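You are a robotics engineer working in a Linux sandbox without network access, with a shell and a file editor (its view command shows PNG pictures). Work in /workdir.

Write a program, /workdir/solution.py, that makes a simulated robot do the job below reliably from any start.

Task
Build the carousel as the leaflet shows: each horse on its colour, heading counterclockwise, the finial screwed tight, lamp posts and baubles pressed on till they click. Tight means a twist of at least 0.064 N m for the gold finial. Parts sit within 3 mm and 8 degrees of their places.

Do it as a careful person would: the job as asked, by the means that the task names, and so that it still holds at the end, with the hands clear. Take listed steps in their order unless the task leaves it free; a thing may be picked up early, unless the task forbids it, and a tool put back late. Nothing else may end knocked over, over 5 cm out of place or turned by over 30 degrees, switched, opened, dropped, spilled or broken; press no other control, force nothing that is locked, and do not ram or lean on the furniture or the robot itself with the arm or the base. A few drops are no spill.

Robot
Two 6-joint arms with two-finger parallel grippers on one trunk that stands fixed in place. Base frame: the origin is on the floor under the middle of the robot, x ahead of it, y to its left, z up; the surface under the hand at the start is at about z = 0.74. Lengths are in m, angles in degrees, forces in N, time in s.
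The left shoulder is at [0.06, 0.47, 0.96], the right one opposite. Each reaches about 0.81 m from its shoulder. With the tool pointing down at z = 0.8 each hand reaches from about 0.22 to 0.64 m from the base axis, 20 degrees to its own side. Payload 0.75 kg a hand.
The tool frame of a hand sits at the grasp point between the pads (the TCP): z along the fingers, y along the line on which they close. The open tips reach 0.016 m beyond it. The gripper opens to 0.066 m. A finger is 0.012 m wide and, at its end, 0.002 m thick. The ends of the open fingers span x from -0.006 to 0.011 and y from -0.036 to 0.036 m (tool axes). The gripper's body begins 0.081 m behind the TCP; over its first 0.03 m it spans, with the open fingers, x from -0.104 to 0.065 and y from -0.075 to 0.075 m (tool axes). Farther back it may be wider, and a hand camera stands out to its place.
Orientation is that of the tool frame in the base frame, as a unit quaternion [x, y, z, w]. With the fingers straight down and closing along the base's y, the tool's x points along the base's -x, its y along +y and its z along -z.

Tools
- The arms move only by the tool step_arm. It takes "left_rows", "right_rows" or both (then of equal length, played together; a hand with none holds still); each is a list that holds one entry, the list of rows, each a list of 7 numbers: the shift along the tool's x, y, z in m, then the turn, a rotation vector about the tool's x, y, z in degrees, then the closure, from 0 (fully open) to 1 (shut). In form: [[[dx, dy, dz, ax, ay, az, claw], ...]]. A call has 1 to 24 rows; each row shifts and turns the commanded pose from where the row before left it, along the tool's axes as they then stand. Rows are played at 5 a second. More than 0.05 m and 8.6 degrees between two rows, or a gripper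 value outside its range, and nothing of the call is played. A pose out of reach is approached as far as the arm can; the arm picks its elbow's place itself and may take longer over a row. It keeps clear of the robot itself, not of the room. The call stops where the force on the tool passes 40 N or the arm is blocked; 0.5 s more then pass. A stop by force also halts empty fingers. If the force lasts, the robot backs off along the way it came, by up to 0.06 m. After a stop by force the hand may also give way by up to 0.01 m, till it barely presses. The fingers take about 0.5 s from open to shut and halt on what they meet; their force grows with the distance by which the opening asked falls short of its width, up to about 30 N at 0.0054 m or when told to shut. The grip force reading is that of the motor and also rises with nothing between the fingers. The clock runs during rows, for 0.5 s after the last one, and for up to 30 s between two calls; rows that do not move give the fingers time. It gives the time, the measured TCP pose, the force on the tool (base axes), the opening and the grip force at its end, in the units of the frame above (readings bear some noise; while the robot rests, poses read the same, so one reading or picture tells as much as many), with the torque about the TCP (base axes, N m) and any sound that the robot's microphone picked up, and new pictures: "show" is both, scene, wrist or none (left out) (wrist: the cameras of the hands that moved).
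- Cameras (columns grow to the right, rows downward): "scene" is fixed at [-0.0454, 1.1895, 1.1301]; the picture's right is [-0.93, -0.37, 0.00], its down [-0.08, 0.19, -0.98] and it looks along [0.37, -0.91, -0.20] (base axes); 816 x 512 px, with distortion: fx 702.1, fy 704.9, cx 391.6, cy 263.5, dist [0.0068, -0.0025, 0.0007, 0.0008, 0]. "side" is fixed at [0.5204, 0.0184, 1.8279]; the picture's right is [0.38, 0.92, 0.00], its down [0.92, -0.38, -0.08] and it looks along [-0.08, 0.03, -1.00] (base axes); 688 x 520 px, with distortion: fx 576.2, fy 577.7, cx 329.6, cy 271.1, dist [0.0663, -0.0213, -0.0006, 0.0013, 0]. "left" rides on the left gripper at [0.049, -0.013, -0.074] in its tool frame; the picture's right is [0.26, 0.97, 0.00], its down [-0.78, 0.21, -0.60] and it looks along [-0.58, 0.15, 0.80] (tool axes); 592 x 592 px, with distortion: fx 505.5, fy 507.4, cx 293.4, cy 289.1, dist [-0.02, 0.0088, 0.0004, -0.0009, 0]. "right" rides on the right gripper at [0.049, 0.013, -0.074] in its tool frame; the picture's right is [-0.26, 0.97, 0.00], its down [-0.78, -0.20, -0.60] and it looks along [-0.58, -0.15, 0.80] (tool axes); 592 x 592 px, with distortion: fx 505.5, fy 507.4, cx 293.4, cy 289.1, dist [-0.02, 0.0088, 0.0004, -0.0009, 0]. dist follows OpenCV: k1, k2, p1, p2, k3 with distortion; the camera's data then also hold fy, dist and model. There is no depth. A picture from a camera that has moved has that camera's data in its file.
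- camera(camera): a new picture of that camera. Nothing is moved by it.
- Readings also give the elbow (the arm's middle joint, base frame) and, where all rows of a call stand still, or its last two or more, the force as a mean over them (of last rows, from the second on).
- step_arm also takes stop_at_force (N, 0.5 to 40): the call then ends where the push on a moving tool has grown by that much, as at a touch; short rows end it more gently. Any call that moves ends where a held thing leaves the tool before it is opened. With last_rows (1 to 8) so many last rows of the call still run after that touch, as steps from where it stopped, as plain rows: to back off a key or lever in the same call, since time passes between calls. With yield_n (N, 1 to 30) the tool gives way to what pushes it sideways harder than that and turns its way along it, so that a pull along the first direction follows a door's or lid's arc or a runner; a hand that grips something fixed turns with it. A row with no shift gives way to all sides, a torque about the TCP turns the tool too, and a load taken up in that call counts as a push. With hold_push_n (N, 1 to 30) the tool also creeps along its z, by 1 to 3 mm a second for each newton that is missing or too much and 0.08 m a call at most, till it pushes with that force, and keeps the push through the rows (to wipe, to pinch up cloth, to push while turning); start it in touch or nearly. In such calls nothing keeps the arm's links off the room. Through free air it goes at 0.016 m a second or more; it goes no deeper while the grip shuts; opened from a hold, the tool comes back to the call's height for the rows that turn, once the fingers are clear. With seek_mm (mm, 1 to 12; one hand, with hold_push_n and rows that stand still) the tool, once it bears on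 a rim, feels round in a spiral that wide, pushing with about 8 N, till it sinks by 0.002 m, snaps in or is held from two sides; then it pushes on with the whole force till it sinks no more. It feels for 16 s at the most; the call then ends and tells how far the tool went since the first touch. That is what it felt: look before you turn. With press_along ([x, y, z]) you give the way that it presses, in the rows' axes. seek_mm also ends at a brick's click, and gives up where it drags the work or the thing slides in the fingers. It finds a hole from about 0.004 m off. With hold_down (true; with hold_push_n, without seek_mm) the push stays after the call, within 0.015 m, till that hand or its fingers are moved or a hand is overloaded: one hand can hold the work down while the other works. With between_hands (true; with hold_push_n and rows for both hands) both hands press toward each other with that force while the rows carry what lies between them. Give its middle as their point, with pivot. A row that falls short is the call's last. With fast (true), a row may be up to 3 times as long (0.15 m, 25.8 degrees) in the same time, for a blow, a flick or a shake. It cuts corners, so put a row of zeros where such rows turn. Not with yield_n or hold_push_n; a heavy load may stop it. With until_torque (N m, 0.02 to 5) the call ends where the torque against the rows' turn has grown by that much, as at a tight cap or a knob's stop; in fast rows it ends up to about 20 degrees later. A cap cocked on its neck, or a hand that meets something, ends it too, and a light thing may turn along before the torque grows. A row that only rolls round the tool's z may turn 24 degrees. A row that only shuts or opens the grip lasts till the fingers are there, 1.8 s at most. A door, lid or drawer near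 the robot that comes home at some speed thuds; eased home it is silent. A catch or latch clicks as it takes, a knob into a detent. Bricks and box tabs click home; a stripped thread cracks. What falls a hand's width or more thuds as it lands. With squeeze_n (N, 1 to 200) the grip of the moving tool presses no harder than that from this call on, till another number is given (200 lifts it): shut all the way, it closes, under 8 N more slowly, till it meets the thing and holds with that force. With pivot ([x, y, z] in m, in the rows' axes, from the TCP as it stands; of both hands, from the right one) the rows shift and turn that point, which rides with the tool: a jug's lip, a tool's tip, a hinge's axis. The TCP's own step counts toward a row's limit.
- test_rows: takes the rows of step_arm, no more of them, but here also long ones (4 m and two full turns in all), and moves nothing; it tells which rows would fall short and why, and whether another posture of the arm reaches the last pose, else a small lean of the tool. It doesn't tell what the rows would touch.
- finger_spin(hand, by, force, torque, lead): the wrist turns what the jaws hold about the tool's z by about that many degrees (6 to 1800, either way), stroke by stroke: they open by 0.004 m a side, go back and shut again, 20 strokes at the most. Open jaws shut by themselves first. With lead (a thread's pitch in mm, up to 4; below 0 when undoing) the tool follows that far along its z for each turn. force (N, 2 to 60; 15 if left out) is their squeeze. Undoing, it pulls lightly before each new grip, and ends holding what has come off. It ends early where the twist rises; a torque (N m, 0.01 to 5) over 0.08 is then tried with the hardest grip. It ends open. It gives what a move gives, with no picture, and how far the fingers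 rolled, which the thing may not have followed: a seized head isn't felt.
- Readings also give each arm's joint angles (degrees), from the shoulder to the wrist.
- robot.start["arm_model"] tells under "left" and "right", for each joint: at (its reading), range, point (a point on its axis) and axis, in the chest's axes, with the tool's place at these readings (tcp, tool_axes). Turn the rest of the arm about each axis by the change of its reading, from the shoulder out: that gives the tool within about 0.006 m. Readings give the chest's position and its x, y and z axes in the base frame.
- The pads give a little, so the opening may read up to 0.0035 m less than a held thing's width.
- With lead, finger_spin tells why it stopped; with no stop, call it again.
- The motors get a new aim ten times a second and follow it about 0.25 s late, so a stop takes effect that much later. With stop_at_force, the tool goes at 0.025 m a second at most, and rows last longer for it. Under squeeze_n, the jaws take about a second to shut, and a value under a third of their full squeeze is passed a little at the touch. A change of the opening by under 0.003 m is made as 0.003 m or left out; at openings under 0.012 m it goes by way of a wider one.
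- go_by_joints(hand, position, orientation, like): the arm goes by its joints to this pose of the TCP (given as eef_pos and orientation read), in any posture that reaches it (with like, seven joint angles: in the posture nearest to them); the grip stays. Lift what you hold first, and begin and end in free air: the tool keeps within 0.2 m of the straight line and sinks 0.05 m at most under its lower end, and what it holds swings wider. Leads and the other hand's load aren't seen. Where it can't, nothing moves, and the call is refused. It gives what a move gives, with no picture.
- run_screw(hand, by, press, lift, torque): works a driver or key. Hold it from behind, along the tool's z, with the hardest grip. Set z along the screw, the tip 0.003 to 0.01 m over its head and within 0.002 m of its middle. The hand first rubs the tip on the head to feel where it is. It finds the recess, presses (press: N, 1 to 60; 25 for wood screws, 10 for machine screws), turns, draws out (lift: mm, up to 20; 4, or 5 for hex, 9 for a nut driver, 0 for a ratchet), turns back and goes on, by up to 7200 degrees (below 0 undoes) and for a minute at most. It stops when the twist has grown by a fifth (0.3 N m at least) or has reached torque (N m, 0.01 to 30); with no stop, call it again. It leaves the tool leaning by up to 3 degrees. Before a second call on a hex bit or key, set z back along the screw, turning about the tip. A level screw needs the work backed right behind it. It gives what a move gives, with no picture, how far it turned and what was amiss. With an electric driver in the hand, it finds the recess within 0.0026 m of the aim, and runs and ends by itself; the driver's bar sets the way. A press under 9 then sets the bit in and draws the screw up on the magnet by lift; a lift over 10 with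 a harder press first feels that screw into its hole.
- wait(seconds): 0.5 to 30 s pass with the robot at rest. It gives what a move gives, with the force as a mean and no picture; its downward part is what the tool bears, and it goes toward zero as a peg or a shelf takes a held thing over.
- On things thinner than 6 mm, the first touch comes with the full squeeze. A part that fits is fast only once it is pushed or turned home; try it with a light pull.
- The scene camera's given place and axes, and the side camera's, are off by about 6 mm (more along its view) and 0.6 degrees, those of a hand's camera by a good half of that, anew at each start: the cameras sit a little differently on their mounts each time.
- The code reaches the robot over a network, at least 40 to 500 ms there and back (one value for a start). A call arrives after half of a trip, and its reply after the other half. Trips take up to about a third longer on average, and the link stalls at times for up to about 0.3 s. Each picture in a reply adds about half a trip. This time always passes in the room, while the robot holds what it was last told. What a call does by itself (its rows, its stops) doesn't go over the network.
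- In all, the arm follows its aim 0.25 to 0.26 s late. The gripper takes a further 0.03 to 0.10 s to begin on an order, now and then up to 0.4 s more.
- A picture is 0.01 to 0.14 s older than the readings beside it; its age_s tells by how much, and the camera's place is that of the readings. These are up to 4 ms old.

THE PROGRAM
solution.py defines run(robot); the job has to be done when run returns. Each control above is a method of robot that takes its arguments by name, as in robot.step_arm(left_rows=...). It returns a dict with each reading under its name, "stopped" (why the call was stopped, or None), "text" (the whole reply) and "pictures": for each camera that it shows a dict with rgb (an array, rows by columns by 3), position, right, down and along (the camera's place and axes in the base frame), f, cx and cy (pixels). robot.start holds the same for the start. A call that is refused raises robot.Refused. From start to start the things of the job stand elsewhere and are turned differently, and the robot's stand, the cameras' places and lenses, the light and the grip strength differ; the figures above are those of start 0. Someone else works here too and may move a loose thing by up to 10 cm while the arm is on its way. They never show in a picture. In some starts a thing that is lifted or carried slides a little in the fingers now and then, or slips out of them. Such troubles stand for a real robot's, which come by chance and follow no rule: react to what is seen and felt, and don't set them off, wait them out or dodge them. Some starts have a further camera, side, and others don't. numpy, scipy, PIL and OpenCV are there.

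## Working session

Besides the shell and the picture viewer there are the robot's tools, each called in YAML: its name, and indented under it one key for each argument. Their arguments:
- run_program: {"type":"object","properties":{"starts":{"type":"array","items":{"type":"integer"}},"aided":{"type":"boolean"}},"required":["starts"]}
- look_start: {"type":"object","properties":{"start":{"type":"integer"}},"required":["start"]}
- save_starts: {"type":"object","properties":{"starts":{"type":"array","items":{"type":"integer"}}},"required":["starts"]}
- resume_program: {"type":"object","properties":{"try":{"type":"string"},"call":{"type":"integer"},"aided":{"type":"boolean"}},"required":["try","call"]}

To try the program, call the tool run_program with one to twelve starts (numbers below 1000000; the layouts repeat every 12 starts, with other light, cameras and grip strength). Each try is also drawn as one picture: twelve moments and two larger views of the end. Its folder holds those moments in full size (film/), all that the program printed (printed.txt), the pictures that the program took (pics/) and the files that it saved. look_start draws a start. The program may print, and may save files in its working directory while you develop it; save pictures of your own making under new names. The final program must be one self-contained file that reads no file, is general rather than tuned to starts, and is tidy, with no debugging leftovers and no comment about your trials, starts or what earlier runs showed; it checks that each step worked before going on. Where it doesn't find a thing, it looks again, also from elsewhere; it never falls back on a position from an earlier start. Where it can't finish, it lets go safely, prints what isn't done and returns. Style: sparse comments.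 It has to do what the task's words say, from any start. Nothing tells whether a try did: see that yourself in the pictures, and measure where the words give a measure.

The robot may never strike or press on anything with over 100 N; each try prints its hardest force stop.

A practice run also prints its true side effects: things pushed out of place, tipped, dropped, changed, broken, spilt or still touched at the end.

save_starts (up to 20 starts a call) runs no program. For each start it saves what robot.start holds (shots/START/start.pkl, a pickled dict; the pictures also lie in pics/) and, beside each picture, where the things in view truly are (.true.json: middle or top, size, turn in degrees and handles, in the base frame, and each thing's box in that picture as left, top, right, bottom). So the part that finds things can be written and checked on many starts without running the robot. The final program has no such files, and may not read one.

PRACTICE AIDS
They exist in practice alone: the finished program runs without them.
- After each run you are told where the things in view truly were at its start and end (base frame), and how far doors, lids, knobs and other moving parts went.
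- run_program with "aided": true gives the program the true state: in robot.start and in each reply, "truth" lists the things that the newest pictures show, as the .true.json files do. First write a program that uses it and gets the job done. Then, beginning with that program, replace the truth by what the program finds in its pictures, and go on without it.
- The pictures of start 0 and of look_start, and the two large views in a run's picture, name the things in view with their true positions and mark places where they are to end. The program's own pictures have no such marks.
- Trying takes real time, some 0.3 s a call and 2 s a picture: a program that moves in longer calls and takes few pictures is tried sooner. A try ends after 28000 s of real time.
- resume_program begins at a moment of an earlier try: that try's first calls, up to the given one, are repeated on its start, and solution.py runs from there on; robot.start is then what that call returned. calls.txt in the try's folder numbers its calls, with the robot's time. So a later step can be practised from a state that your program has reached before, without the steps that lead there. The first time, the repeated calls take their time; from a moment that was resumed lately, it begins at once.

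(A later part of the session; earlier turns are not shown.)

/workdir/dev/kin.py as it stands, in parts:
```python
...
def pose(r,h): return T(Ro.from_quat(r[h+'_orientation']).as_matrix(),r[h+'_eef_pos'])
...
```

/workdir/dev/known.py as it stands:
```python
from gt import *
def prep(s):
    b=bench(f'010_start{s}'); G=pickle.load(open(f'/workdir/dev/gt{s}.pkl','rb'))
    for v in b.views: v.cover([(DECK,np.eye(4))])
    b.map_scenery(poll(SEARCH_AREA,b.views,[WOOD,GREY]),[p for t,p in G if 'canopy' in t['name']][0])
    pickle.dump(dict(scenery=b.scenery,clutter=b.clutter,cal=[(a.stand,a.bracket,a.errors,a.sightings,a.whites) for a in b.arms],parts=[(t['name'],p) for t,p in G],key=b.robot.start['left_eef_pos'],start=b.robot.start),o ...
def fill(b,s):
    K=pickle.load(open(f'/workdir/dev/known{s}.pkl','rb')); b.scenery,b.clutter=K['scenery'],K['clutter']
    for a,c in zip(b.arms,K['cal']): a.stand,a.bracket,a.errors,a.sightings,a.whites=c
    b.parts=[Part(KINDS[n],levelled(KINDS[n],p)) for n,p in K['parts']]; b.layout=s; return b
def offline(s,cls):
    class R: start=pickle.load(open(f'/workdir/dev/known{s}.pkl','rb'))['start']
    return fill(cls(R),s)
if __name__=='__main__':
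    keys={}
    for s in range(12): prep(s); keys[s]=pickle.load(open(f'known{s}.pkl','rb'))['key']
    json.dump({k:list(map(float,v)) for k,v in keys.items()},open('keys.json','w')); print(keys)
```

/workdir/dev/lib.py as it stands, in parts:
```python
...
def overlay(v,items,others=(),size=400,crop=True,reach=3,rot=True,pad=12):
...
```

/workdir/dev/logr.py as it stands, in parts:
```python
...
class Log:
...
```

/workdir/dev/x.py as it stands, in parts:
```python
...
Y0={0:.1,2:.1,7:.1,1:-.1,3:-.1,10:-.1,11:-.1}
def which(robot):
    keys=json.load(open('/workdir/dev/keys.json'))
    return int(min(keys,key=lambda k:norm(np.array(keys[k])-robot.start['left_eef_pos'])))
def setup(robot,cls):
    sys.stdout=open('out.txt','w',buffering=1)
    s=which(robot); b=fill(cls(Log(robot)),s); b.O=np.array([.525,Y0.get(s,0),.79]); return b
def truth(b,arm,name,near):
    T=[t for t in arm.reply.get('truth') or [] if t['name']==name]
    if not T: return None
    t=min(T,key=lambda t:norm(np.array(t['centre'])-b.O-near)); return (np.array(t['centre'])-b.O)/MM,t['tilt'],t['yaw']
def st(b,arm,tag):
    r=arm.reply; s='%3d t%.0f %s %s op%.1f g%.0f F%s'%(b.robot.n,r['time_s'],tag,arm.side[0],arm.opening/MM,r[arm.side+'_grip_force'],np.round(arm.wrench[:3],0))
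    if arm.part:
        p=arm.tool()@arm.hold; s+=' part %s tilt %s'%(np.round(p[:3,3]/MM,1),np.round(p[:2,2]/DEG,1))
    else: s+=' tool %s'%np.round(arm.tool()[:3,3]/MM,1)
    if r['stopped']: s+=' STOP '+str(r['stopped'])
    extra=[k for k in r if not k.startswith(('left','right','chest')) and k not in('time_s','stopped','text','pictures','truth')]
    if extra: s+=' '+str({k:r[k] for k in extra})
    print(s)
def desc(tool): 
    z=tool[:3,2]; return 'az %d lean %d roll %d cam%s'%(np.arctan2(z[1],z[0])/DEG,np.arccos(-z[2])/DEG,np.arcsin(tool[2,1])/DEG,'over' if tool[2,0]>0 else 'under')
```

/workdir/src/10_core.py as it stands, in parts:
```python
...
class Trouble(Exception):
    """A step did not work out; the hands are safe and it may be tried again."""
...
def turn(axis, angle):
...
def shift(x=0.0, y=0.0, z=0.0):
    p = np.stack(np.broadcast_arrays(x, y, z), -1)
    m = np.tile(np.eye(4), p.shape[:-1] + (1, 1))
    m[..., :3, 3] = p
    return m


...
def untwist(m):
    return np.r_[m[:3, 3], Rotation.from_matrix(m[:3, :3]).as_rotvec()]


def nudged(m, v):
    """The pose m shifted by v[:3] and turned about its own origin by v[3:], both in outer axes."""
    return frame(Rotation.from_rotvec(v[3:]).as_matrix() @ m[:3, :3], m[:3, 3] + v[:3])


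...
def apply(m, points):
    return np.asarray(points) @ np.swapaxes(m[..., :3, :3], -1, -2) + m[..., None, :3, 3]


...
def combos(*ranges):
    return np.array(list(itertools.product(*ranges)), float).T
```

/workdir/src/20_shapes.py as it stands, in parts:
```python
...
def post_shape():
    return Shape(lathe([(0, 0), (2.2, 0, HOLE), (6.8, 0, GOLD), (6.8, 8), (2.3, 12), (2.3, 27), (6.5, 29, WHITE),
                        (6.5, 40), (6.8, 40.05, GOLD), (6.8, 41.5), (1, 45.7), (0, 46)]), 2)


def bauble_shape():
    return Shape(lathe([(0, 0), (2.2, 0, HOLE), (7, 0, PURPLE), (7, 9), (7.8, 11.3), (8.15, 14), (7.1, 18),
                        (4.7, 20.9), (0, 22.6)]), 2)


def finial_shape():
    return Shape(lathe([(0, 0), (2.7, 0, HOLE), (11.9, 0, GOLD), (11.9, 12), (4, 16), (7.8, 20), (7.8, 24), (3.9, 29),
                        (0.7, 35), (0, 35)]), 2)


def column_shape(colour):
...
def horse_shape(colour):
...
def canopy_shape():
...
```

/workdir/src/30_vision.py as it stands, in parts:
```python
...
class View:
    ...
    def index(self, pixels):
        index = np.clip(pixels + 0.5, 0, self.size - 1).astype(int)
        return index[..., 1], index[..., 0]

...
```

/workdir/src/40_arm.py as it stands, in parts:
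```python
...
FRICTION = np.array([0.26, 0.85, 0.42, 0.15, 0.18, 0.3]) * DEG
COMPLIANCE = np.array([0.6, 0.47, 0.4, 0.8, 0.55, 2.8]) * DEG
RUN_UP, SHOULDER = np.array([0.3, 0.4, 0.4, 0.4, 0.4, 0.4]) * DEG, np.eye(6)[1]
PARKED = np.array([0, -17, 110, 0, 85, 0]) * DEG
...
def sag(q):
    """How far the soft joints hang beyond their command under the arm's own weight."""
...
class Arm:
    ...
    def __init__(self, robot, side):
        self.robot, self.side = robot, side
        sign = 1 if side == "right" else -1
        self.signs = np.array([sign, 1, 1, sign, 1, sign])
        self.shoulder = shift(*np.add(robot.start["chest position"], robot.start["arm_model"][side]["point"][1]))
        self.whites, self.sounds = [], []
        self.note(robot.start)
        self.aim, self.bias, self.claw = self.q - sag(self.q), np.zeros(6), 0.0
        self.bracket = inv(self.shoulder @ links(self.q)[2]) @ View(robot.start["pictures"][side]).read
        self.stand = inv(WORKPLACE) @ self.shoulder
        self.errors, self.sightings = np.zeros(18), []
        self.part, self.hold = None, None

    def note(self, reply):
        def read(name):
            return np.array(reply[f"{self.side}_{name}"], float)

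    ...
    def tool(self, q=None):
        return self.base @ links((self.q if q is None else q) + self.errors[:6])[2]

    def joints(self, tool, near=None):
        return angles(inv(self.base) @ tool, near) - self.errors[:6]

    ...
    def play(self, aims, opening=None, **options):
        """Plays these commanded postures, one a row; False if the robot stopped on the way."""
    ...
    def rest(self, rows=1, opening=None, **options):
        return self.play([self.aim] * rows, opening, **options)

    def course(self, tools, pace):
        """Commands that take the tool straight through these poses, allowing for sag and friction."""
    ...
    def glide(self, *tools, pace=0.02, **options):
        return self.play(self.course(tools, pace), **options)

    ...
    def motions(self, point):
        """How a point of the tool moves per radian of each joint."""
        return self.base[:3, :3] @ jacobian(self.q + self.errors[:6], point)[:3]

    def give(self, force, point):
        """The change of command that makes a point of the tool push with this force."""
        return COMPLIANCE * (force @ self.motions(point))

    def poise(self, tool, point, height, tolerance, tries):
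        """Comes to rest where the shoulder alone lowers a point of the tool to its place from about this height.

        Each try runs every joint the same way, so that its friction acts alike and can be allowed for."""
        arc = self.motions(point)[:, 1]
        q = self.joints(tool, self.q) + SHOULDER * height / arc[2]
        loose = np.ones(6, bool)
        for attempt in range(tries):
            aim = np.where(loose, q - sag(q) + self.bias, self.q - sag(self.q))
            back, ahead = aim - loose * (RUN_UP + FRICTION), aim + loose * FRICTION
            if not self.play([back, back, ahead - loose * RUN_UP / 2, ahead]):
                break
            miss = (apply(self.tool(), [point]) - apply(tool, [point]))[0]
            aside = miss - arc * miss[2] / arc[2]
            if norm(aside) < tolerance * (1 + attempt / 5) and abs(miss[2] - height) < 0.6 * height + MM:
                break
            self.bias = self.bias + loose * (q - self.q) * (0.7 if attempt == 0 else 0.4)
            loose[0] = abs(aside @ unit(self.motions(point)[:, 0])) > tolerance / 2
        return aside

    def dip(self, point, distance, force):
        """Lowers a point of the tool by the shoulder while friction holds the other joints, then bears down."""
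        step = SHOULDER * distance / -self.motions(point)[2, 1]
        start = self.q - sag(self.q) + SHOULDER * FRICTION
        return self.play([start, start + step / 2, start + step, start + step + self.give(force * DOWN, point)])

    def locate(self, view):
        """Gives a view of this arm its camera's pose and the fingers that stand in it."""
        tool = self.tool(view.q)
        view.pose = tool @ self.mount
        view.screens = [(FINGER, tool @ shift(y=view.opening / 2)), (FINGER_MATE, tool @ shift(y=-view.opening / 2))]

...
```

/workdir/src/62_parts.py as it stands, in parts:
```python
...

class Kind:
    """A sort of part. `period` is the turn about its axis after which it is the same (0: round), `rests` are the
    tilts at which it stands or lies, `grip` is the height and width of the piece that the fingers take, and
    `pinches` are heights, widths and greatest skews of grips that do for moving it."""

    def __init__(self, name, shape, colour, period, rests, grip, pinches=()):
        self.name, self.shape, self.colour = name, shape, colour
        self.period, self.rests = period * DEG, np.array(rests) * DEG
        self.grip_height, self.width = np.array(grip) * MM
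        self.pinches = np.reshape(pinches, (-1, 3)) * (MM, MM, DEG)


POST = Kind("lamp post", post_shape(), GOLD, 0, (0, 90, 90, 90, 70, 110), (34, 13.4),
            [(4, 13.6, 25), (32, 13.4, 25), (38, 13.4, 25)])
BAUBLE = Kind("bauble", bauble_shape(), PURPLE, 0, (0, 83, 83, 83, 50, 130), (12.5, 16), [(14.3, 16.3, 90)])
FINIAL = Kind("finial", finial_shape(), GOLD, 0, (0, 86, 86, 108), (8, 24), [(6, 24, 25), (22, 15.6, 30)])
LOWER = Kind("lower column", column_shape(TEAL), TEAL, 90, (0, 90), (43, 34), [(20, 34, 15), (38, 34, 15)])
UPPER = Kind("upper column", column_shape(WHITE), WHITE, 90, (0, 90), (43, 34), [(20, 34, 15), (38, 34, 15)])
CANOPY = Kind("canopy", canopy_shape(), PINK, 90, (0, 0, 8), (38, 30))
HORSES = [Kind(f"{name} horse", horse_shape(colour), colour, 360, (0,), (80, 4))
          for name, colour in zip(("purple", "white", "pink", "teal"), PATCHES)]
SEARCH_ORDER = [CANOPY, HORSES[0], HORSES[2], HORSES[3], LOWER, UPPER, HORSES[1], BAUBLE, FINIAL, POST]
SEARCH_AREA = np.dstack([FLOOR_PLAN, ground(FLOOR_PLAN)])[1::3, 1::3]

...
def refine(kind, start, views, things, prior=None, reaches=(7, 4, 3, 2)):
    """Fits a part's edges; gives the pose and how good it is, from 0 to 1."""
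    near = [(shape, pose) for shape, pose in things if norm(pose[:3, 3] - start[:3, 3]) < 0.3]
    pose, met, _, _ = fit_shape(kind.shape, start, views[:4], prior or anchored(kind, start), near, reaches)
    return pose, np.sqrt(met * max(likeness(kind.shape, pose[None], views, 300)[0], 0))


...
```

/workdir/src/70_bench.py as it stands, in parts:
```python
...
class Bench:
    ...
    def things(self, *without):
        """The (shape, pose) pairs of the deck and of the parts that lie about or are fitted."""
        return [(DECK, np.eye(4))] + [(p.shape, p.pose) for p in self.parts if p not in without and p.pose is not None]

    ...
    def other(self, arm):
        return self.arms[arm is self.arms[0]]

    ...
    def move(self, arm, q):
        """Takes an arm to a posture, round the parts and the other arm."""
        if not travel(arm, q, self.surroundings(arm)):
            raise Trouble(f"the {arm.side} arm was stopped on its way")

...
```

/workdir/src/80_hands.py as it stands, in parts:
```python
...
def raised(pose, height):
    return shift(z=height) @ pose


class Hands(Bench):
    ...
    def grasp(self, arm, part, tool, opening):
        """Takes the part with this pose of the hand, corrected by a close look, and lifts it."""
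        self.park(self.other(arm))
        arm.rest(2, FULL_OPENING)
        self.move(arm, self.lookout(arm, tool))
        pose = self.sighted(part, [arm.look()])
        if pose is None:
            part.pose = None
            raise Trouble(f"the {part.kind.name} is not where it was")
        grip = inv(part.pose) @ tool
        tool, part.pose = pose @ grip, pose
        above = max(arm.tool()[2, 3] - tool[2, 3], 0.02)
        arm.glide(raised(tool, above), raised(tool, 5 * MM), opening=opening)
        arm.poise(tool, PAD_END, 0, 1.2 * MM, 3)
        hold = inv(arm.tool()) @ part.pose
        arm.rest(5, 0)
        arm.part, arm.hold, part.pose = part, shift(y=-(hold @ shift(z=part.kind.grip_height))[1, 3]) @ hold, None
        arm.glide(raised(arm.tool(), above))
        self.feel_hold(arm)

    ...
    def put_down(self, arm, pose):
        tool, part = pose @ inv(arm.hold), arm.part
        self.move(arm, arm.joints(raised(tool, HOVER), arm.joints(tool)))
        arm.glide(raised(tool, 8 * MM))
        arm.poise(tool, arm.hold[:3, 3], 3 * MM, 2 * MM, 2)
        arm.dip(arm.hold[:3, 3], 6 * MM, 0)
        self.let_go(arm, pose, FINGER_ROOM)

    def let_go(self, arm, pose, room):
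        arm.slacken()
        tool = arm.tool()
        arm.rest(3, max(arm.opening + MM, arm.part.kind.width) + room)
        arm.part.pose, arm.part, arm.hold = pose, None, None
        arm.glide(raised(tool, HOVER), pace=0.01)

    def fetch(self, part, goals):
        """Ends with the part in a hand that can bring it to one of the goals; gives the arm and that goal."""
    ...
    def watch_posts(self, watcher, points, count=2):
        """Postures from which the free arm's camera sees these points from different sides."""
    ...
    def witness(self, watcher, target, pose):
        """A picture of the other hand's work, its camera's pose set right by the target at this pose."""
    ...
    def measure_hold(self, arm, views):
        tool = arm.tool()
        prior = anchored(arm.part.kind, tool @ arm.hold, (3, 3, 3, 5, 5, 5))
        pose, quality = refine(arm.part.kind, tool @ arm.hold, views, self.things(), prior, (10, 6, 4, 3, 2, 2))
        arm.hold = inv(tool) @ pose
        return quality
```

```bash
cd /workdir && python3 - <<'EOF'
import re
p='src/40_arm.py'; s=open(p).read()
a=s.index('    def poise('); b=s.index('    def locate(')
s=s[:a]+'''    def land(self, tool, **options):
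        """Rises and comes down on this pose with every joint sliding, so that friction acts alike each time."""
        q, drag = self.joints(tool, self.q), FRICTION * np.sign(self.run)
        here, there = self.q - sag(self.q) - drag, q - sag(q) + self.bias
        top = there - drag - 2 * self.run
        end = there + drag
        return self.play([here, here - self.run / 2, top, top, end - 1.5 * self.run, end - self.run, end, end], **options)

    def poise(self, tool, point, tolerance, tries=4):
        """Lands on a pose in free air till a point of the tool is near enough, learning how far the joints fall short."""
        q, place = self.joints(tool, self.q), tool @ shift(*point)
        tops = [nudged(place, np.r_[0, 0, RUNWAY, tilt]) for tilt in combos(*[(-0.7 * DEG, 0, 0.7 * DEG)] * 3).T]
        runs = q - self.joints(np.array(tops) @ shift(*-point), q)
        self.run = runs[(np.abs(runs) / JITTER).min(1).argmax()]
        for attempt in range(tries):
            self.land(tool)
            miss = apply(self.tool(), [point])[0] - place[:3, 3]
            self.bias = self.bias + (q - self.q) / (1 + attempt / 2)
            if norm(miss) < tolerance:
                break
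        return miss

    def bear(self, tool, point, force, **options):
        """Goes on down to a pose, and there pushes with about this force."""
        aims = self.course([tool], 4 * MM)
        return self.play(aims + [aims[-1] + self.give(force * DOWN, point)] * 2, **options)

'''+s[b:]
s=s.replace("RUN_UP, SHOULDER = np.array([0.3, 0.4, 0.4, 0.4, 0.4, 0.4]) * DEG, np.eye(6)[1]","JITTER = np.array([0.08, 0.2, 0.25, 0.3, 0.25, 0.3]) * DEG\nRUNWAY, SHOULDER = 9 * MM, np.eye(6)[1]")
s=s.replace("        self.part, self.hold = None, None\n","        self.part = self.hold = self.run = None\n")
s=s.replace("return COMPLIANCE * (force @ self.motions(point))","return COMPLIANCE * (force @ self.motions(point))")
s=s.replace("COMPLIANCE = np.array([0.6, 0.47, 0.4, 0.8, 0.55, 2.8]) * DEG","COMPLIANCE = np.array([0.38, 0.29, 0.25, 0.5, 0.34, 1.75]) * DEG")
open(p,'w').write(s)
p='src/80_hands.py'; s=open(p).read()
s=s.replace('''        arm.glide(raised(tool, above), raised(tool, 5 * MM), opening=opening)
        arm.poise(tool, PAD_END, 0, 1.2 * MM, 3)
''','''        arm.glide(raised(tool, above), raised(tool, 15 * MM), opening=opening)
        arm.poise(raised(tool, 5 * MM), PAD_END, 2 * MM, 2)
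        arm.land(tool)
''')
s=s.replace('''        arm.glide(raised(tool, 8 * MM))
        arm.poise(tool, arm.hold[:3, 3], 3 * MM, 2 * MM, 2)
        arm.dip(arm.hold[:3, 3], 6 * MM, 0)
''','''        arm.poise(raised(tool, 6 * MM), PAD_END, 2 * MM, 2)
        arm.land(raised(tool, -2 * MM))
''')
open(p,'w').write(s)
EOF
cat dev/logr.py; cat dev/gt.py | head -30; python3 - <<'EOF'
import sys; sys.path.insert(0,'/workdir/dev')
from x import *
for s in range(12):
    b=offline(s,Hands)
    print(s,' '.join('%d:%s(%d,%d%s)'%(i,''.join(w[0] for w in p.kind.name.split())+('o' if p.kind is POST else ''),p.pose[0,3]/MM,p.pose[1,3]/MM,'' if p.pose[2,2]>.9 else ' L') for i,p in enumerate(b.parts)))
EOF
```

```text
import pickle,time
class Log:
    def __init__(s,robot):
        s._r=robot; s.Refused=robot.Refused; s.start=robot.start; s._f=open('log.pkl','wb'); s.n=0
        pickle.dump(('start',{},robot.start,time.time()),s._f); s._f.flush()
    def __getattr__(s,name):
        f=getattr(s._r,name)
        def g(**k):
            s.n+=1
            r=f(**k); pickle.dump((name,k,r,time.time()),s._f); s._f.flush(); return r
        return g
def load(d):
    out=[]
    with open(d+'/log.pkl','rb') as f:
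        while True:
            try: out.append(pickle.load(f))
            except EOFError: break
    return out
from closeups import *
from replay import bench
MID={'lamp post':(0,0,23),'purple bauble':(0,0,11),'gold finial':(0,0,17.5),'lower column':(0,0,25),'upper column':(0,0,52),'striped canopy':(0,0,23)}
def mid(name): return np.array(MID.get(name,(5,0,44)))*MM
def cprior(kind,name,c,tilt,s=.8):
    def prior(pose):
        S=np.diag(np.repeat([1/(s*MM),1/(8*DEG)],3)**2); pull=np.zeros(6); pull[:3]=c-apply(pose,mid(name)[None])[0]; z=pose[:3,2]
        if not kind.period: S[3:,3:]+=1e6*np.outer(z,z)
        if tilt==0: S[3,3]+=1e5; S[4,4]+=1e5; pull[3:]=between(z,np.array([0,0,1.]))
        else: a=unit(np.cross([0,0,1],z)); S[3:,3:]+=np.outer(a,a)/(.7*DEG)**2; pull[3:]=a*(tilt*DEG-np.arccos(z[2]))
        return S,pull
    return prior
def truthpose(t,views):
    k=KINDS[t['name']]; near=best_views(t['c'],views,6)
    if not near: return None
    if t['tilt']==0: P=turn(Z,np.array([t['yaw']*DEG]))
    else:
        az,sp=combos(range(0,360,6),range(0,90,15) if k.period else [0])*DEG; P=turn(Z,az)@turn(Y,t['tilt']*DEG)@turn(Z,sp)
        if k is CANOPY: P=turn(Z,az)@turn(Y,t['tilt']*DEG)@turn(Z,t['yaw']*DEG-az)
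    P=shift(*t['c'])@P@shift(*-mid(t['name']))
    s=likeness(k.shape,P,near,300); best=[]
    starts=[P[s.argmax()]]
    if t['tilt'] and k in (BAUBLE,LOWER): starts+=[shift(*t['c'])@turn(Z,a*DEG)@shift(*-t['c'])@starts[0] for a in range(45,360,45)]
    for p in starts:
        p,met,n,_=fit_shape(k.shape,p,near[:5],cprior(k,t['name'],t['c'],t['tilt']),(),(6,4,3,2)); best.append((met,p))
    return max(best,key=lambda b:b[0])
if __name__=='__main__':
  for s in sys.argv[1:]:
    if s[0]=='c': V,T=closeups(s[1])
    else:
0 0:f(-117,107 L) 1:lpo(110,-156 L) 2:lpo(61,-171 L) 3:lpo(101,105 L) 4:lpo(71,-268 L) 5:lc(-51,-431) 6:ph(-151,-122) 7:b(38,302 L) 8:b(101,242) 9:b(95,-33 L) 10:b(140,2 L) 11:ph(4,-139) 12:c(-132,213) 13:th(-138,-51) 14:uc(4,-295) 15:wh(-211,-239)
1 0:f(-37,298 L) 1:lpo(96,-240 L) 2:lpo(165,-224 L) 3:lpo(96,-80 L) 4:lpo(59,-311 L) 5:lc(-63,-352) 6:ph(-206,-134) 7:b(50,271 L) 8:b(107,283 L) 9:b(123,15 L) 10:b(82,180 L) 11:ph(4,-140) 12:c(-98,192) 13:th(-174,-8) 14:uc(-122,-292 L) 15:wh(-197,-54)
2 0:f(-152,136 L) 1:lpo(118,82 L) 2:lpo(74,-144 L) 3:lpo(53,-234 L) 4:lpo(113,-223 L) 5:lc(-131,-282 L) 6:ph(-178,-254) 7:b(65,280 L) 8:b(102,243) 9:b(124,199 L) 10:b(102,139) 11:ph(-171,-41) 12:c(-14,180) 13:th(-207,-147) 14:uc(4,-295) 15:wh(-143,-92)
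3 0:f(27,320 L) 1:lpo(133,-189 L) 2:lpo(99,12 L) 3:lpo(138,-37 L) 4:lpo(148,-294 L) 5:lc(-77,-354) 6:ph(-60,-224) 7:b(33,292 L) 8:b(107,274 L) 9:b(71,203 L) 10:b(61,-111 L) 11:ph(-163,-27) 12:c(-57,181) 13:th(-153,-78) 14:uc(-195,-213) 15:wh(4,-224)
4 0:f(-35,299 L) 1:lpo(119,-166 L) 2:lpo(108,-45 L) 3:lpo(92,-226 L) 4:lpo(92,-279 L) 5:lc(-196,-374) 6:ph(-123,-272) 7:b(97,284 L) 8:b(43,307 L) 9:b(168,229 L) 10:b(120,87 L) 11:ph(4,-139) 12:c(-15,180) 13:th(-60,-139) 14:uc(-183,-63) 15:wh(5,-225)
5 0:f(-3,357 L) 1:lpo(37,-151 L) 2:lpo(137,-61 L) 3:lpo(153,-157 L) 4:lpo(70,-244 L) 5:lc(-111,-407) 6:ph(-59,-225) 7:b(70,306 L) 8:b(111,230 L) 9:b(103,2 L) 10:b(154,139 L) 11:ph(-122,-76) 12:c(-102,226) 13:th(-172,0) 14:uc(-132,-192 L) 15:wh(5,-225)
6 0:f(-32,356 L) 1:lpo(100,52 L) 2:lpo(88,-209 L) 3:lpo(49,-200 L) 4:lpo(121,-280 L) 5:lc(-73,-403) 6:ph(-165,-252) 7:b(102,294) 8:b(77,276 L) 9:b(132,115 L) 10:b(93,-138 L) 11:ph(-122,-146) 12:c(-125,217) 13:th(-176,-22) 14:uc(4,-295) 15:wh(-177,-84)
7 0:f(13,383 L) 1:lpo(88,-167 L) 2:lpo(60,-179 L) 3:lpo(107,-163 L) 4:lpo(130,-294 L) 5:lc(-55,-378) 6:ph(-116,-128) 7:b(81,255 L) 8:b(46,294 L) 9:b(114,-133 L) 10:b(42,177 L) 11:ph(-123,-270) 12:c(-78,207) 13:th(-115,-62) 14:uc(4,-294) 15:wh(-117,-231)
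8 0:f(-14,295) 1:lpo(35,-185 L) 2:lpo(155,-70 L) 3:lpo(111,-221 L) 4:lpo(28,-264 L) 5:lc(-124,-328) 6:ph(-188,-226) 7:b(60,296 L) 8:b(128,236 L) 9:b(138,86 L) 10:b(39,-106 L) 11:ph(-236,-127) 12:c(-14,179) 13:th(-183,-60) 14:uc(4,-294) 15:wh(5,-224)
9 0:f(-120,72 L) 1:lpo(38,132 L) 2:lpo(6,-179 L) 3:lpo(147,-150 L) 4:lpo(51,-242 L) 5:lc(-92,-355 L) 6:ph(-140,-19) 7:b(48,230 L) 8:b(106,265 L) 9:b(121,17 L) 10:b(64,-114 L) 11:ph(-181,-163) 12:c(-115,203) 13:th(-60,-139) 14:uc(4,-294) 15:wh(5,-224)
10 0:f(-59,318 L) 1:lpo(103,-55 L) 2:lpo(130,40 L) 3:lpo(76,-82 L) 4:lpo(108,-251 L) 5:lc(-189,-326) 6:ph(-59,-224) 7:b(67,280 L) 8:b(97,247 L) 9:b(155,254 L) 10:b(150,-123 L) 11:ph(4,-139) 12:c(-14,179) 13:th(-168,-254) 14:uc(-194,-44) 15:wh(-116,-37)
11 0:f(22,358) 1:lpo(28,-123 L) 2:lpo(21,-138 L) 3:lpo(82,-98 L) 4:lpo(63,-305 L) 5:lc(-53,-378) 6:ph(-59,-225) 7:b(74,300 L) 8:b(96,245 L) 9:b(113,25 L) 10:b(121,-30 L) 11:ph(-161,-269) 12:c(-14,179) 13:th(-123,-114) 14:uc(-138,-14 L) 15:wh(5,-225)
```

```bash
cd /workdir && cat > src/85_fitting.py <<'EOF'

# ---------------------------------------------------------------- fitting parts

AIM_SPOTS = combos(*[np.arange(-2, 2.01, 0.1) * MM] * 2).T


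def bell(offsets, spread):
    return np.exp(-0.5 * (offsets ** 2).sum(-1) / spread ** 2)


class Fitter(Hands):
    """Sets parts into their places. A part's `mouth` is the height over its goal at which it begins to go in."""

    def line_up(self, arm, goal, base):
        """Holds the part just over its place and has the other hand measure how it sits."""
        mouth, watcher, views = arm.part.kind.mouth, self.other(arm), []
        arm.glide(raised(self.facing(arm, goal), mouth + 7 * MM) @ inv(arm.hold))
        for q in self.watch_posts(watcher, apply(goal, [(0, 0, mouth + z * MM) for z in (0, 8, 20)])):
            self.move(watcher, q)
            views.append(self.witness(watcher, *base))
        return self.measure_hold(arm, views)

    def facing(self, arm, goal):
        """The equal of the goal that is nearest to the attitude of the part in the hand."""
        pose, period = arm.tool() @ arm.hold, arm.part.kind.period
        angle = untwist(inv(goal) @ pose)[5]
        return goal @ turn(Z, period * round(angle / period) if period else angle)

    def offset(self, arm, goal):
        return (arm.tool() @ arm.hold - goal)[:3, 3]

    def peck(self, arm, goal, tries=6):
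        """Sets the part lightly on the likeliest spots, one after the other, till it sinks in."""
        mouth, foot = arm.part.kind.mouth, arm.hold[:3, 3]
        arm.poise(raised(goal, mouth + 3 * MM) @ inv(arm.hold), foot, 0.6 * MM)
        odds, drift = bell(AIM_SPOTS, 0.5 * MM), np.zeros(2)
        for _ in range(tries):
            spot = AIM_SPOTS[cv2.GaussianBlur(odds.reshape(41, 41), (0, 0), 3).argmax()]
            arm.land(shift(*spot - drift, mouth - 3.5 * MM) @ goal @ inv(arm.hold))
            offset = self.offset(arm, goal)
            if offset[2] < mouth - 1.8 * MM:
                return True
            drift += 0.4 * (offset[:2] - spot)
            odds *= 1 - 0.9 * bell(AIM_SPOTS - offset[:2], 0.33 * MM)
        return False

    def seek(self, arm, goal):
        mouth = arm.part.kind.mouth
        arm.land(raised(goal, mouth + 0.5 * MM) @ inv(arm.hold))
        arm.rest(2, hold_push_n=4, seek_mm=3, press_along=(DOWN @ arm.tool()[:3, :3]).tolist())
        return self.offset(arm, goal)[2] < mouth - 1.8 * MM

    def enter(self, arm, goal, base):
        """Gets the part's foot through the mouth of its place; gives the goal as it was met."""
        for attempt in range(4):
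            self.line_up(arm, goal, base)
            goal = self.facing(arm, goal)
            if self.peck(arm, goal) or attempt and self.seek(arm, goal):
                return shift(*self.offset(arm, goal)[:2]) @ goal
        raise Trouble(f"the {arm.part.kind.name} does not go in")

    def click(self, arm, goal):
        """Presses harder and harder till the part clicks home."""
        heard, tool, foot = len(arm.sounds), goal @ inv(arm.hold), arm.hold[:3, 3]
        arm.glide(tool, pace=4 * MM)
        aim = arm.aim
        for force in range(6, 40, 3):
            arm.play([aim + arm.give(force * DOWN, foot)] * 2)
            if len(arm.sounds) > heard or self.offset(arm, goal)[2] < -5 * MM:
                break
        return len(arm.sounds) > heard
EOF
python3 - <<'EOF'
p='/workdir/src/62_parts.py'; s=open(p).read()
a=s.index('class Kind:'); b=s.index('SEARCH_ORDER')
s=s[:a]+'''class Kind:
    """A sort of part. `period` is the turn about its axis after which it is the same (0: round), `rests` are the
    tilts at which it stands or lies, `mouth` is how deep it goes into or onto its place, `grip` is the height and
    width of the piece that the fingers take, and `pinches` are heights, widths and greatest skews of grips that do
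    for moving it."""

    def __init__(self, name, shape, colour, period, rests, mouth, grip, pinches=()):
        self.name, self.shape, self.colour = name, shape, colour
        self.period, self.rests, self.mouth = period * DEG, np.array(rests) * DEG, mouth * MM
        self.grip_height, self.width = np.array(grip) * MM
        self.pinches = np.reshape(pinches, (-1, 3)) * (MM, MM, DEG)


POST = Kind("lamp post", post_shape(), GOLD, 0, (0, 90, 90, 90, 70, 110), 5.3, (34, 13.4),
            [(4, 13.6, 25), (32, 13.4, 25), (38, 13.4, 25)])
BAUBLE = Kind("bauble", bauble_shape(), PURPLE, 0, (0, 83, 83, 83, 50, 130), 4.8, (12.5, 16), [(14.3, 16.3, 90)])
FINIAL = Kind("finial", finial_shape(), GOLD, 0, (0, 86, 86, 108), 8, (8, 24), [(6, 24, 25), (22, 15.6, 30)])
LOWER = Kind("lower column", column_shape(TEAL), TEAL, 90, (0, 90), 9, (43, 34), [(20, 34, 15), (38, 34, 15)])
UPPER = Kind("upper column", column_shape(WHITE), WHITE, 90, (0, 90), 9, (43, 34), [(20, 34, 15), (38, 34, 15)])
CANOPY = Kind("canopy", canopy_shape(), PINK, 90, (0, 0, 8), 54, (38, 30))
HORSES = [Kind(f"{name} horse", horse_shape(colour), colour, 360, (0,), 10, (80, 4))
          for name, colour in zip(("purple", "white", "pink", "teal"), PATCHES)]
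'''+s[b:]
open(p,'w').write(s)
p='/workdir/dev/x.py'; s=open(p).read()
s=s.replace("def setup(robot,cls):\n    sys.stdout=open('out.txt','w',buffering=1)\n    s=which(robot); b=fill(cls(Log(robot)),s); b.O=np.array([.525,Y0.get(s,0),.79]); return b",
'''def setup(robot,cls):
    sys.stdout=open('out.txt','w',buffering=1)
    s=which(robot); b=fill(cls(Log(robot)),s); b.O=np.array([.525,Y0.get(s,0),.79]); hook(b); return b
def callers(skip=('play','rest','glide','swing','swing_far','travel','move','<lambda>','<genexpr>','<listcomp>','note','n2','r2')):
    f=sys._getframe(1); out=[]
    while f and len(out)<2:
        if f.f_code.co_name not in skip: out.append(f.f_code.co_name)
        f=f.f_back
    return '/'.join(out[::-1])
def hook(b):
    import lib
    note,ref=Arm.note,lib.refine
    def n2(arm,reply):
        note(arm,reply); st(b,arm,callers())
    Arm.note=n2
    def r2(kind,start,views,things,*a,**k):
        pose,q=ref(kind,start,views,things,*a,**k); who=callers()
        if 'search' not in who:
            g=gap(start,pose); print('    refine',who,kind.name,'q%.2f'%q,np.round(pose[:3,3]/MM,1),'tilt',np.round(pose[:2,2]/DEG,1),'change',np.round(g[:3]/MM,1),np.round(g[3:]/DEG,1),[round(getattr(v,'met',0),2) for v in views])
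            cv2.imwrite('o%04d.jpg'%b.robot.n,np.hstack([overlay(v,[(kind.shape,pose)],size=360,pad=30) for v in views[:3]]))
        return pose,q
    lib.refine=r2''')
s=s.replace("for k in r if not k.startswith(('left','right','chest'))","for k in r if r[k] is not None and not k.startswith(('left','right','chest'))")
open(p,'w').write(s)
EOF
cat > solution.py <<'EOF'
import sys; sys.path.insert(0,'/workdir/dev')
from x import *
def install(b,part,goals,base):
    arm,goal=b.fetch(part,goals); print('FETCHED',part.kind.name,desc(goal@inv(arm.hold))); mouth=part.kind.mouth
    b.move(arm,arm.joints(raised(goal,mouth+HOVER)@inv(arm.hold)))
    goal=b.enter(arm,goal,base); print('ENTERED',np.round(goal[:3,3]/MM,1)); w=b.other(arm)
    if part.kind in (POST,BAUBLE): print('CLICK',b.click(arm,goal))
    else: arm.bear(goal@inv(arm.hold),arm.hold[:3,3],2)
    b.let_go(arm,goal,RELEASE_ROOM)
    v=b.witness(w,*base); lib_refine(part.kind,goal,[v],b.things(part)); print('TRUE',truth(b,w,part.kind.name,goal[:3,3]))
def lib_refine(*a):
    import lib; return lib.refine(*a)
def run(robot):
    b=setup(robot,Fitter); s=b.layout; D=(DECK,np.eye(4)); P=lambda k:[p for p in b.parts if p.kind is k]
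    if s in (4,7):
        goals=[shift(.047,y) for y in (.047,-.047)]+[shift(-.047,y) for y in (.047,-.047)]
        for i in {4:(2,4,3),7:(2,4,3)}[s]:
            install(b,b.parts[i],np.array(goals[:2] if len(goals)==4 else goals[:1]),D); goals=[g for g in goals if norm(g[:3,3]-b.parts[i].pose[:3,3])>.01]
        return
    if s==6:
        for k in (0,1,3,2): install(b,P(HORSES[k])[0],(turn(Z,k*90*DEG)@shift(.048,0,-.010)@turn(Z,90*DEG))[None],D)
        return
    lo,up,ca=P(LOWER)[0],P(UPPER)[0],P(CANOPY)[0]
    install(b,lo,shift(z=-.009)[None],D)
    install(b,up,shift(z=.032)[None],(lo.shape,lo.pose))
    install(b,ca,shift(z=.082)[None],(up.shape,up.pose))
EOF
python3 -c "
import sys; sys.path.insert(0,'/workdir/dev')
from x import *"
```

```text
(no output)
```

run_program:
  starts: [0,4,6,7]
  aided: true

```text
start 0: the program ran to its end; ended at 279 s after 133 calls; force stops 0; side effects: none; picture: runs/015_start0/film.png
truly, at the start (base frame, m): pink horse middle [0.371, -0.019, 0.784], turned 127.0 degrees; teal horse middle [0.383, 0.048, 0.784], turned -172.0 degrees; purple horse middle [0.53, -0.045, 0.789], turned -90.0 degrees; white horse middle [0.31, -0.138, 0.784], turned 173.0 degrees; lower column middle [0.474, -0.33, 0.765], turned -93.0 degrees; upper column middle [0.53, -0.195, 0.797], turned -90.0 degrees; striped canopy middle [0.39, 0.314, 0.772], turned -11.0 degrees; lamp post middle [0.653, -0.068, 0.753], turned -6.0 degrees; lamp post middle [0.578, -0.094, 0.759], turned -20.0 degrees; lamp post middle [0.605, 0.199, 0.759], turned -74.0 degrees; lamp post middle [0.578, -0.155, 0.759], turned 57.0 degrees; gold finial middle [0.404, 0.19, 0.752], turned 78.0 degrees; purple bauble middle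 [0.572, 0.396, 0.76], turned 142.0 degrees; purple bauble middle [0.627, 0.343, 0.763], turned -90.0 degrees; purple bauble middle [0.629, 0.073, 0.76], turned -143.0 degrees; purple bauble middle [0.666, 0.113, 0.748], turned -91.0 degrees
truly, at the end (base frame, m): pink horse middle [0.371, -0.019, 0.784], turned 127.0 degrees; teal horse middle [0.383, 0.048, 0.784], turned -172.0 degrees; purple horse middle [0.533, -0.077, 0.765], turned -85.0 degrees; white horse middle [0.31, -0.138, 0.784], turned 173.0 degrees; lower column middle [0.544, 0.125, 0.807], turned -48.0 degrees; upper column middle [0.559, -0.062, 0.77], turned -85.0 degrees; striped canopy middle [0.49, -0.004, 0.802], turned 178.0 degrees; lamp post middle [0.654, -0.068, 0.753], turned -6.0 degrees; lamp post middle [0.578, -0.099, 0.759], turned -23.0 degrees; lamp post middle [0.604, 0.199, 0.759], turned -74.0 degrees; lamp post middle [0.578, -0.155, 0.759], turned 57.0 degrees; gold finial middle [0.404, 0.19, 0.752], turned 78.0 degrees; purple bauble middle [0.572, 0.396, 0.76], turned 142.0 degrees; purple bauble middle [0.627, 0.343, 0.763], turned -90.0 degrees; purple bauble middle [0.629, 0.073, 0.76], turned -143.0 degrees; purple bauble middle [0.666, 0.113, 0.748], turned -91.0 degrees

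start 4: the program ran to its end; ended at 220 s after 131 calls; force stops 0; side effects: none; picture: runs/015_start4/film.png
truly, at the start (base frame, m): pink horse middle [0.403, -0.268, 0.784], turned 68.0 degrees; teal horse middle [0.465, -0.145, 0.789], turned -90.0 degrees; purple horse middle [0.53, -0.145, 0.789], turned -90.0 degrees; white horse middle [0.53, -0.23, 0.789], turned -90.0 degrees; lower column middle [0.329, -0.373, 0.765], turned -146.0 degrees; upper column middle [0.341, -0.063, 0.792], turned 151.0 degrees; striped canopy middle [0.51, 0.18, 0.775], turned -90.0 degrees; lamp post middle [0.656, -0.185, 0.753], turned -60.0 degrees; lamp post middle [0.625, -0.068, 0.759], turned -22.0 degrees; lamp post middle [0.64, -0.222, 0.759], turned -74.0 degrees; lamp post middle [0.615, -0.302, 0.759], turned -3.0 degrees; gold finial middle [0.475, 0.308, 0.764], turned -32.0 degrees; purple bauble middle [0.611, 0.281, 0.76], turned 17.0 degrees; purple bauble middle [0.564, 0.297, 0.76], turned 66.0 degrees; purple bauble middle [0.682, 0.232, 0.748], turned 82.0 degrees; purple bauble middle [0.637, 0.094, 0.76], turned -37.0 degrees
truly, at the end (base frame, m): pink horse middle [0.403, -0.268, 0.784], turned 68.0 degrees; teal horse middle [0.465, -0.145, 0.789], turned -90.0 degrees; purple horse middle [0.53, -0.145, 0.789], turned -90.0 degrees; white horse middle [0.53, -0.23, 0.789], turned -90.0 degrees; lower column middle [0.329, -0.373, 0.765], turned -146.0 degrees; upper column middle [0.341, -0.063, 0.792], turned 151.0 degrees; striped canopy middle [0.51, 0.18, 0.775], turned -90.0 degrees; lamp post middle [0.655, -0.185, 0.753], turned -85.0 degrees; lamp post middle [0.572, -0.047, 0.813], turned 169.0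 degrees; lamp post middle [0.478, 0.047, 0.813], turned -170.0 degrees; lamp post middle [0.572, 0.047, 0.813], turned 110.0 degrees; gold finial middle [0.475, 0.308, 0.764], turned -32.0 degrees; purple bauble middle [0.611, 0.281, 0.76], turned 17.0 degrees; purple bauble middle [0.564, 0.297, 0.76], turned 66.0 degrees; purple bauble middle [0.682, 0.232, 0.748], turned 82.0 degrees; purple bauble middle [0.637, 0.094, 0.76], turned -37.0 degrees

start 6: the program ran to its end; ended at 232 s after 121 calls; force stops 0; side effects: none; picture: runs/015_start6/film.png
truly, at the start (base frame, m): pink horse middle [0.357, -0.256, 0.784], turned -129.0 degrees; teal horse middle [0.353, -0.022, 0.784], turned 3.0 degrees; purple horse middle [0.405, -0.149, 0.784], turned -46.0 degrees; white horse middle [0.343, -0.086, 0.784], turned -165.0 degrees; lower column middle [0.451, -0.403, 0.765], turned 129.0 degrees; upper column middle [0.53, -0.295, 0.797], turned -90.0 degrees; striped canopy middle [0.396, 0.218, 0.772], turned -94.0 degrees; lamp post middle [0.644, 0.066, 0.759], turned -47.0 degrees; lamp post middle [0.592, -0.216, 0.759], turned -76.0 degrees; lamp post middle [0.559, -0.217, 0.759], turned -43.0 degrees; lamp post middle [0.635, -0.3, 0.759], turned -29.0 degrees; gold finial middle [0.509, 0.359, 0.752], turned -173.0 degrees; purple bauble middle [0.627, 0.295, 0.763], turned -90.0 degrees; purple bauble middle [0.591, 0.278, 0.76], turned -4.0 degrees; purple bauble middle [0.662, 0.105, 0.748], turned 35.0 degrees; purple bauble middle [0.623, -0.149, 0.76], turned 114.0 degrees
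truly, at the end (base frame, m): pink horse middle [0.477, -0.005, 0.824], turned -90.0 degrees; teal horse middle [0.529, -0.048, 0.824], turned 0.0 degrees; purple horse middle [0.573, 0.005, 0.824], turned 90.0 degrees; white horse middle [0.521, 0.048, 0.824], turned -180.0 degrees; lower column middle [0.451, -0.403, 0.765], turned 129.0 degrees; upper column middle [0.53, -0.295, 0.797], turned -90.0 degrees; striped canopy middle [0.396, 0.218, 0.772], turned -94.0 degrees; lamp post middle [0.644, 0.066, 0.759], turned -47.0 degrees; lamp post middle [0.592, -0.216, 0.759], turned -76.0 degrees; lamp post middle [0.559, -0.217, 0.759], turned -43.0 degrees; lamp post middle [0.635, -0.3, 0.759], turned -29.0 degrees; gold finial middle [0.509, 0.359, 0.752], turned -173.0 degrees; purple bauble middle [0.627, 0.295, 0.763], turned -90.0 degrees; purple bauble middle [0.591, 0.278, 0.76], turned -4.0 degrees; purple bauble middle [0.662, 0.105, 0.748], turned 35.0 degrees; purple bauble middle [0.623, -0.149, 0.76], turned 114.0 degrees

start 7: the program ran to its end; ended at 204 s after 123 calls; force stops 0; side effects: none; picture: runs/015_start7/film.png
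truly, at the start (base frame, m): pink horse middle [0.411, -0.026, 0.784], turned 45.0 degrees; teal horse middle [0.412, 0.04, 0.784], turned 43.0 degrees; purple horse middle [0.406, -0.172, 0.784], turned -7.0 degrees; white horse middle [0.403, -0.133, 0.784], turned -170.0 degrees; lower column middle [0.47, -0.279, 0.765], turned 88.0 degrees; upper column middle [0.53, -0.195, 0.797], turned -90.0 degrees; striped canopy middle [0.447, 0.307, 0.775], turned 107.0 degrees; lamp post middle [0.601, -0.048, 0.759], turned -144.0 degrees; lamp post middle [0.565, -0.089, 0.759], turned -65.0 degrees; lamp post middle [0.622, -0.085, 0.759], turned -26.0 degrees; lamp post middle [0.634, -0.186, 0.759], turned 68.0 degrees; gold finial middle [0.552, 0.473, 0.749], turned 177.0 degrees; purple bauble middle [0.598, 0.362, 0.76], turned -37.0 degrees; purple bauble middle [0.583, 0.398, 0.76], turned -165.0 degrees; purple bauble middle [0.637, -0.044, 0.76], turned 77.0 degrees; purple bauble middle [0.571, 0.288, 0.76], turned -107.0 degrees
truly, at the end (base frame, m): pink horse middle [0.411, -0.026, 0.784], turned 45.0 degrees; teal horse middle [0.412, 0.04, 0.784], turned 43.0 degrees; purple horse middle [0.406, -0.172, 0.784], turned -7.0 degrees; white horse middle [0.403, -0.133, 0.784], turned -170.0 degrees; lower column middle [0.47, -0.279, 0.765], turned 88.0 degrees; upper column middle [0.53, -0.195, 0.797], turned -90.0 degrees; striped canopy middle [0.447, 0.307, 0.775], turned 107.0 degrees; lamp post middle [0.601, -0.048, 0.759], turned -144.0 degrees; lamp post middle [0.572, 0.053, 0.813], turned -141.0 degrees; lamp post middle [0.479, 0.148, 0.813], turned -158.0 degrees; lamp post middle [0.573, 0.147, 0.813], turned -165.0 degrees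; gold finial middle [0.552, 0.473, 0.749], turned 177.0 degrees; purple bauble middle [0.598, 0.362, 0.76], turned -37.0 degrees; purple bauble middle [0.583, 0.398, 0.76], turned -165.0 degrees; purple bauble middle [0.637, -0.044, 0.76], turned 77.0 degrees; purple bauble middle [0.571, 0.288, 0.76], turned -107.0 degrees
```

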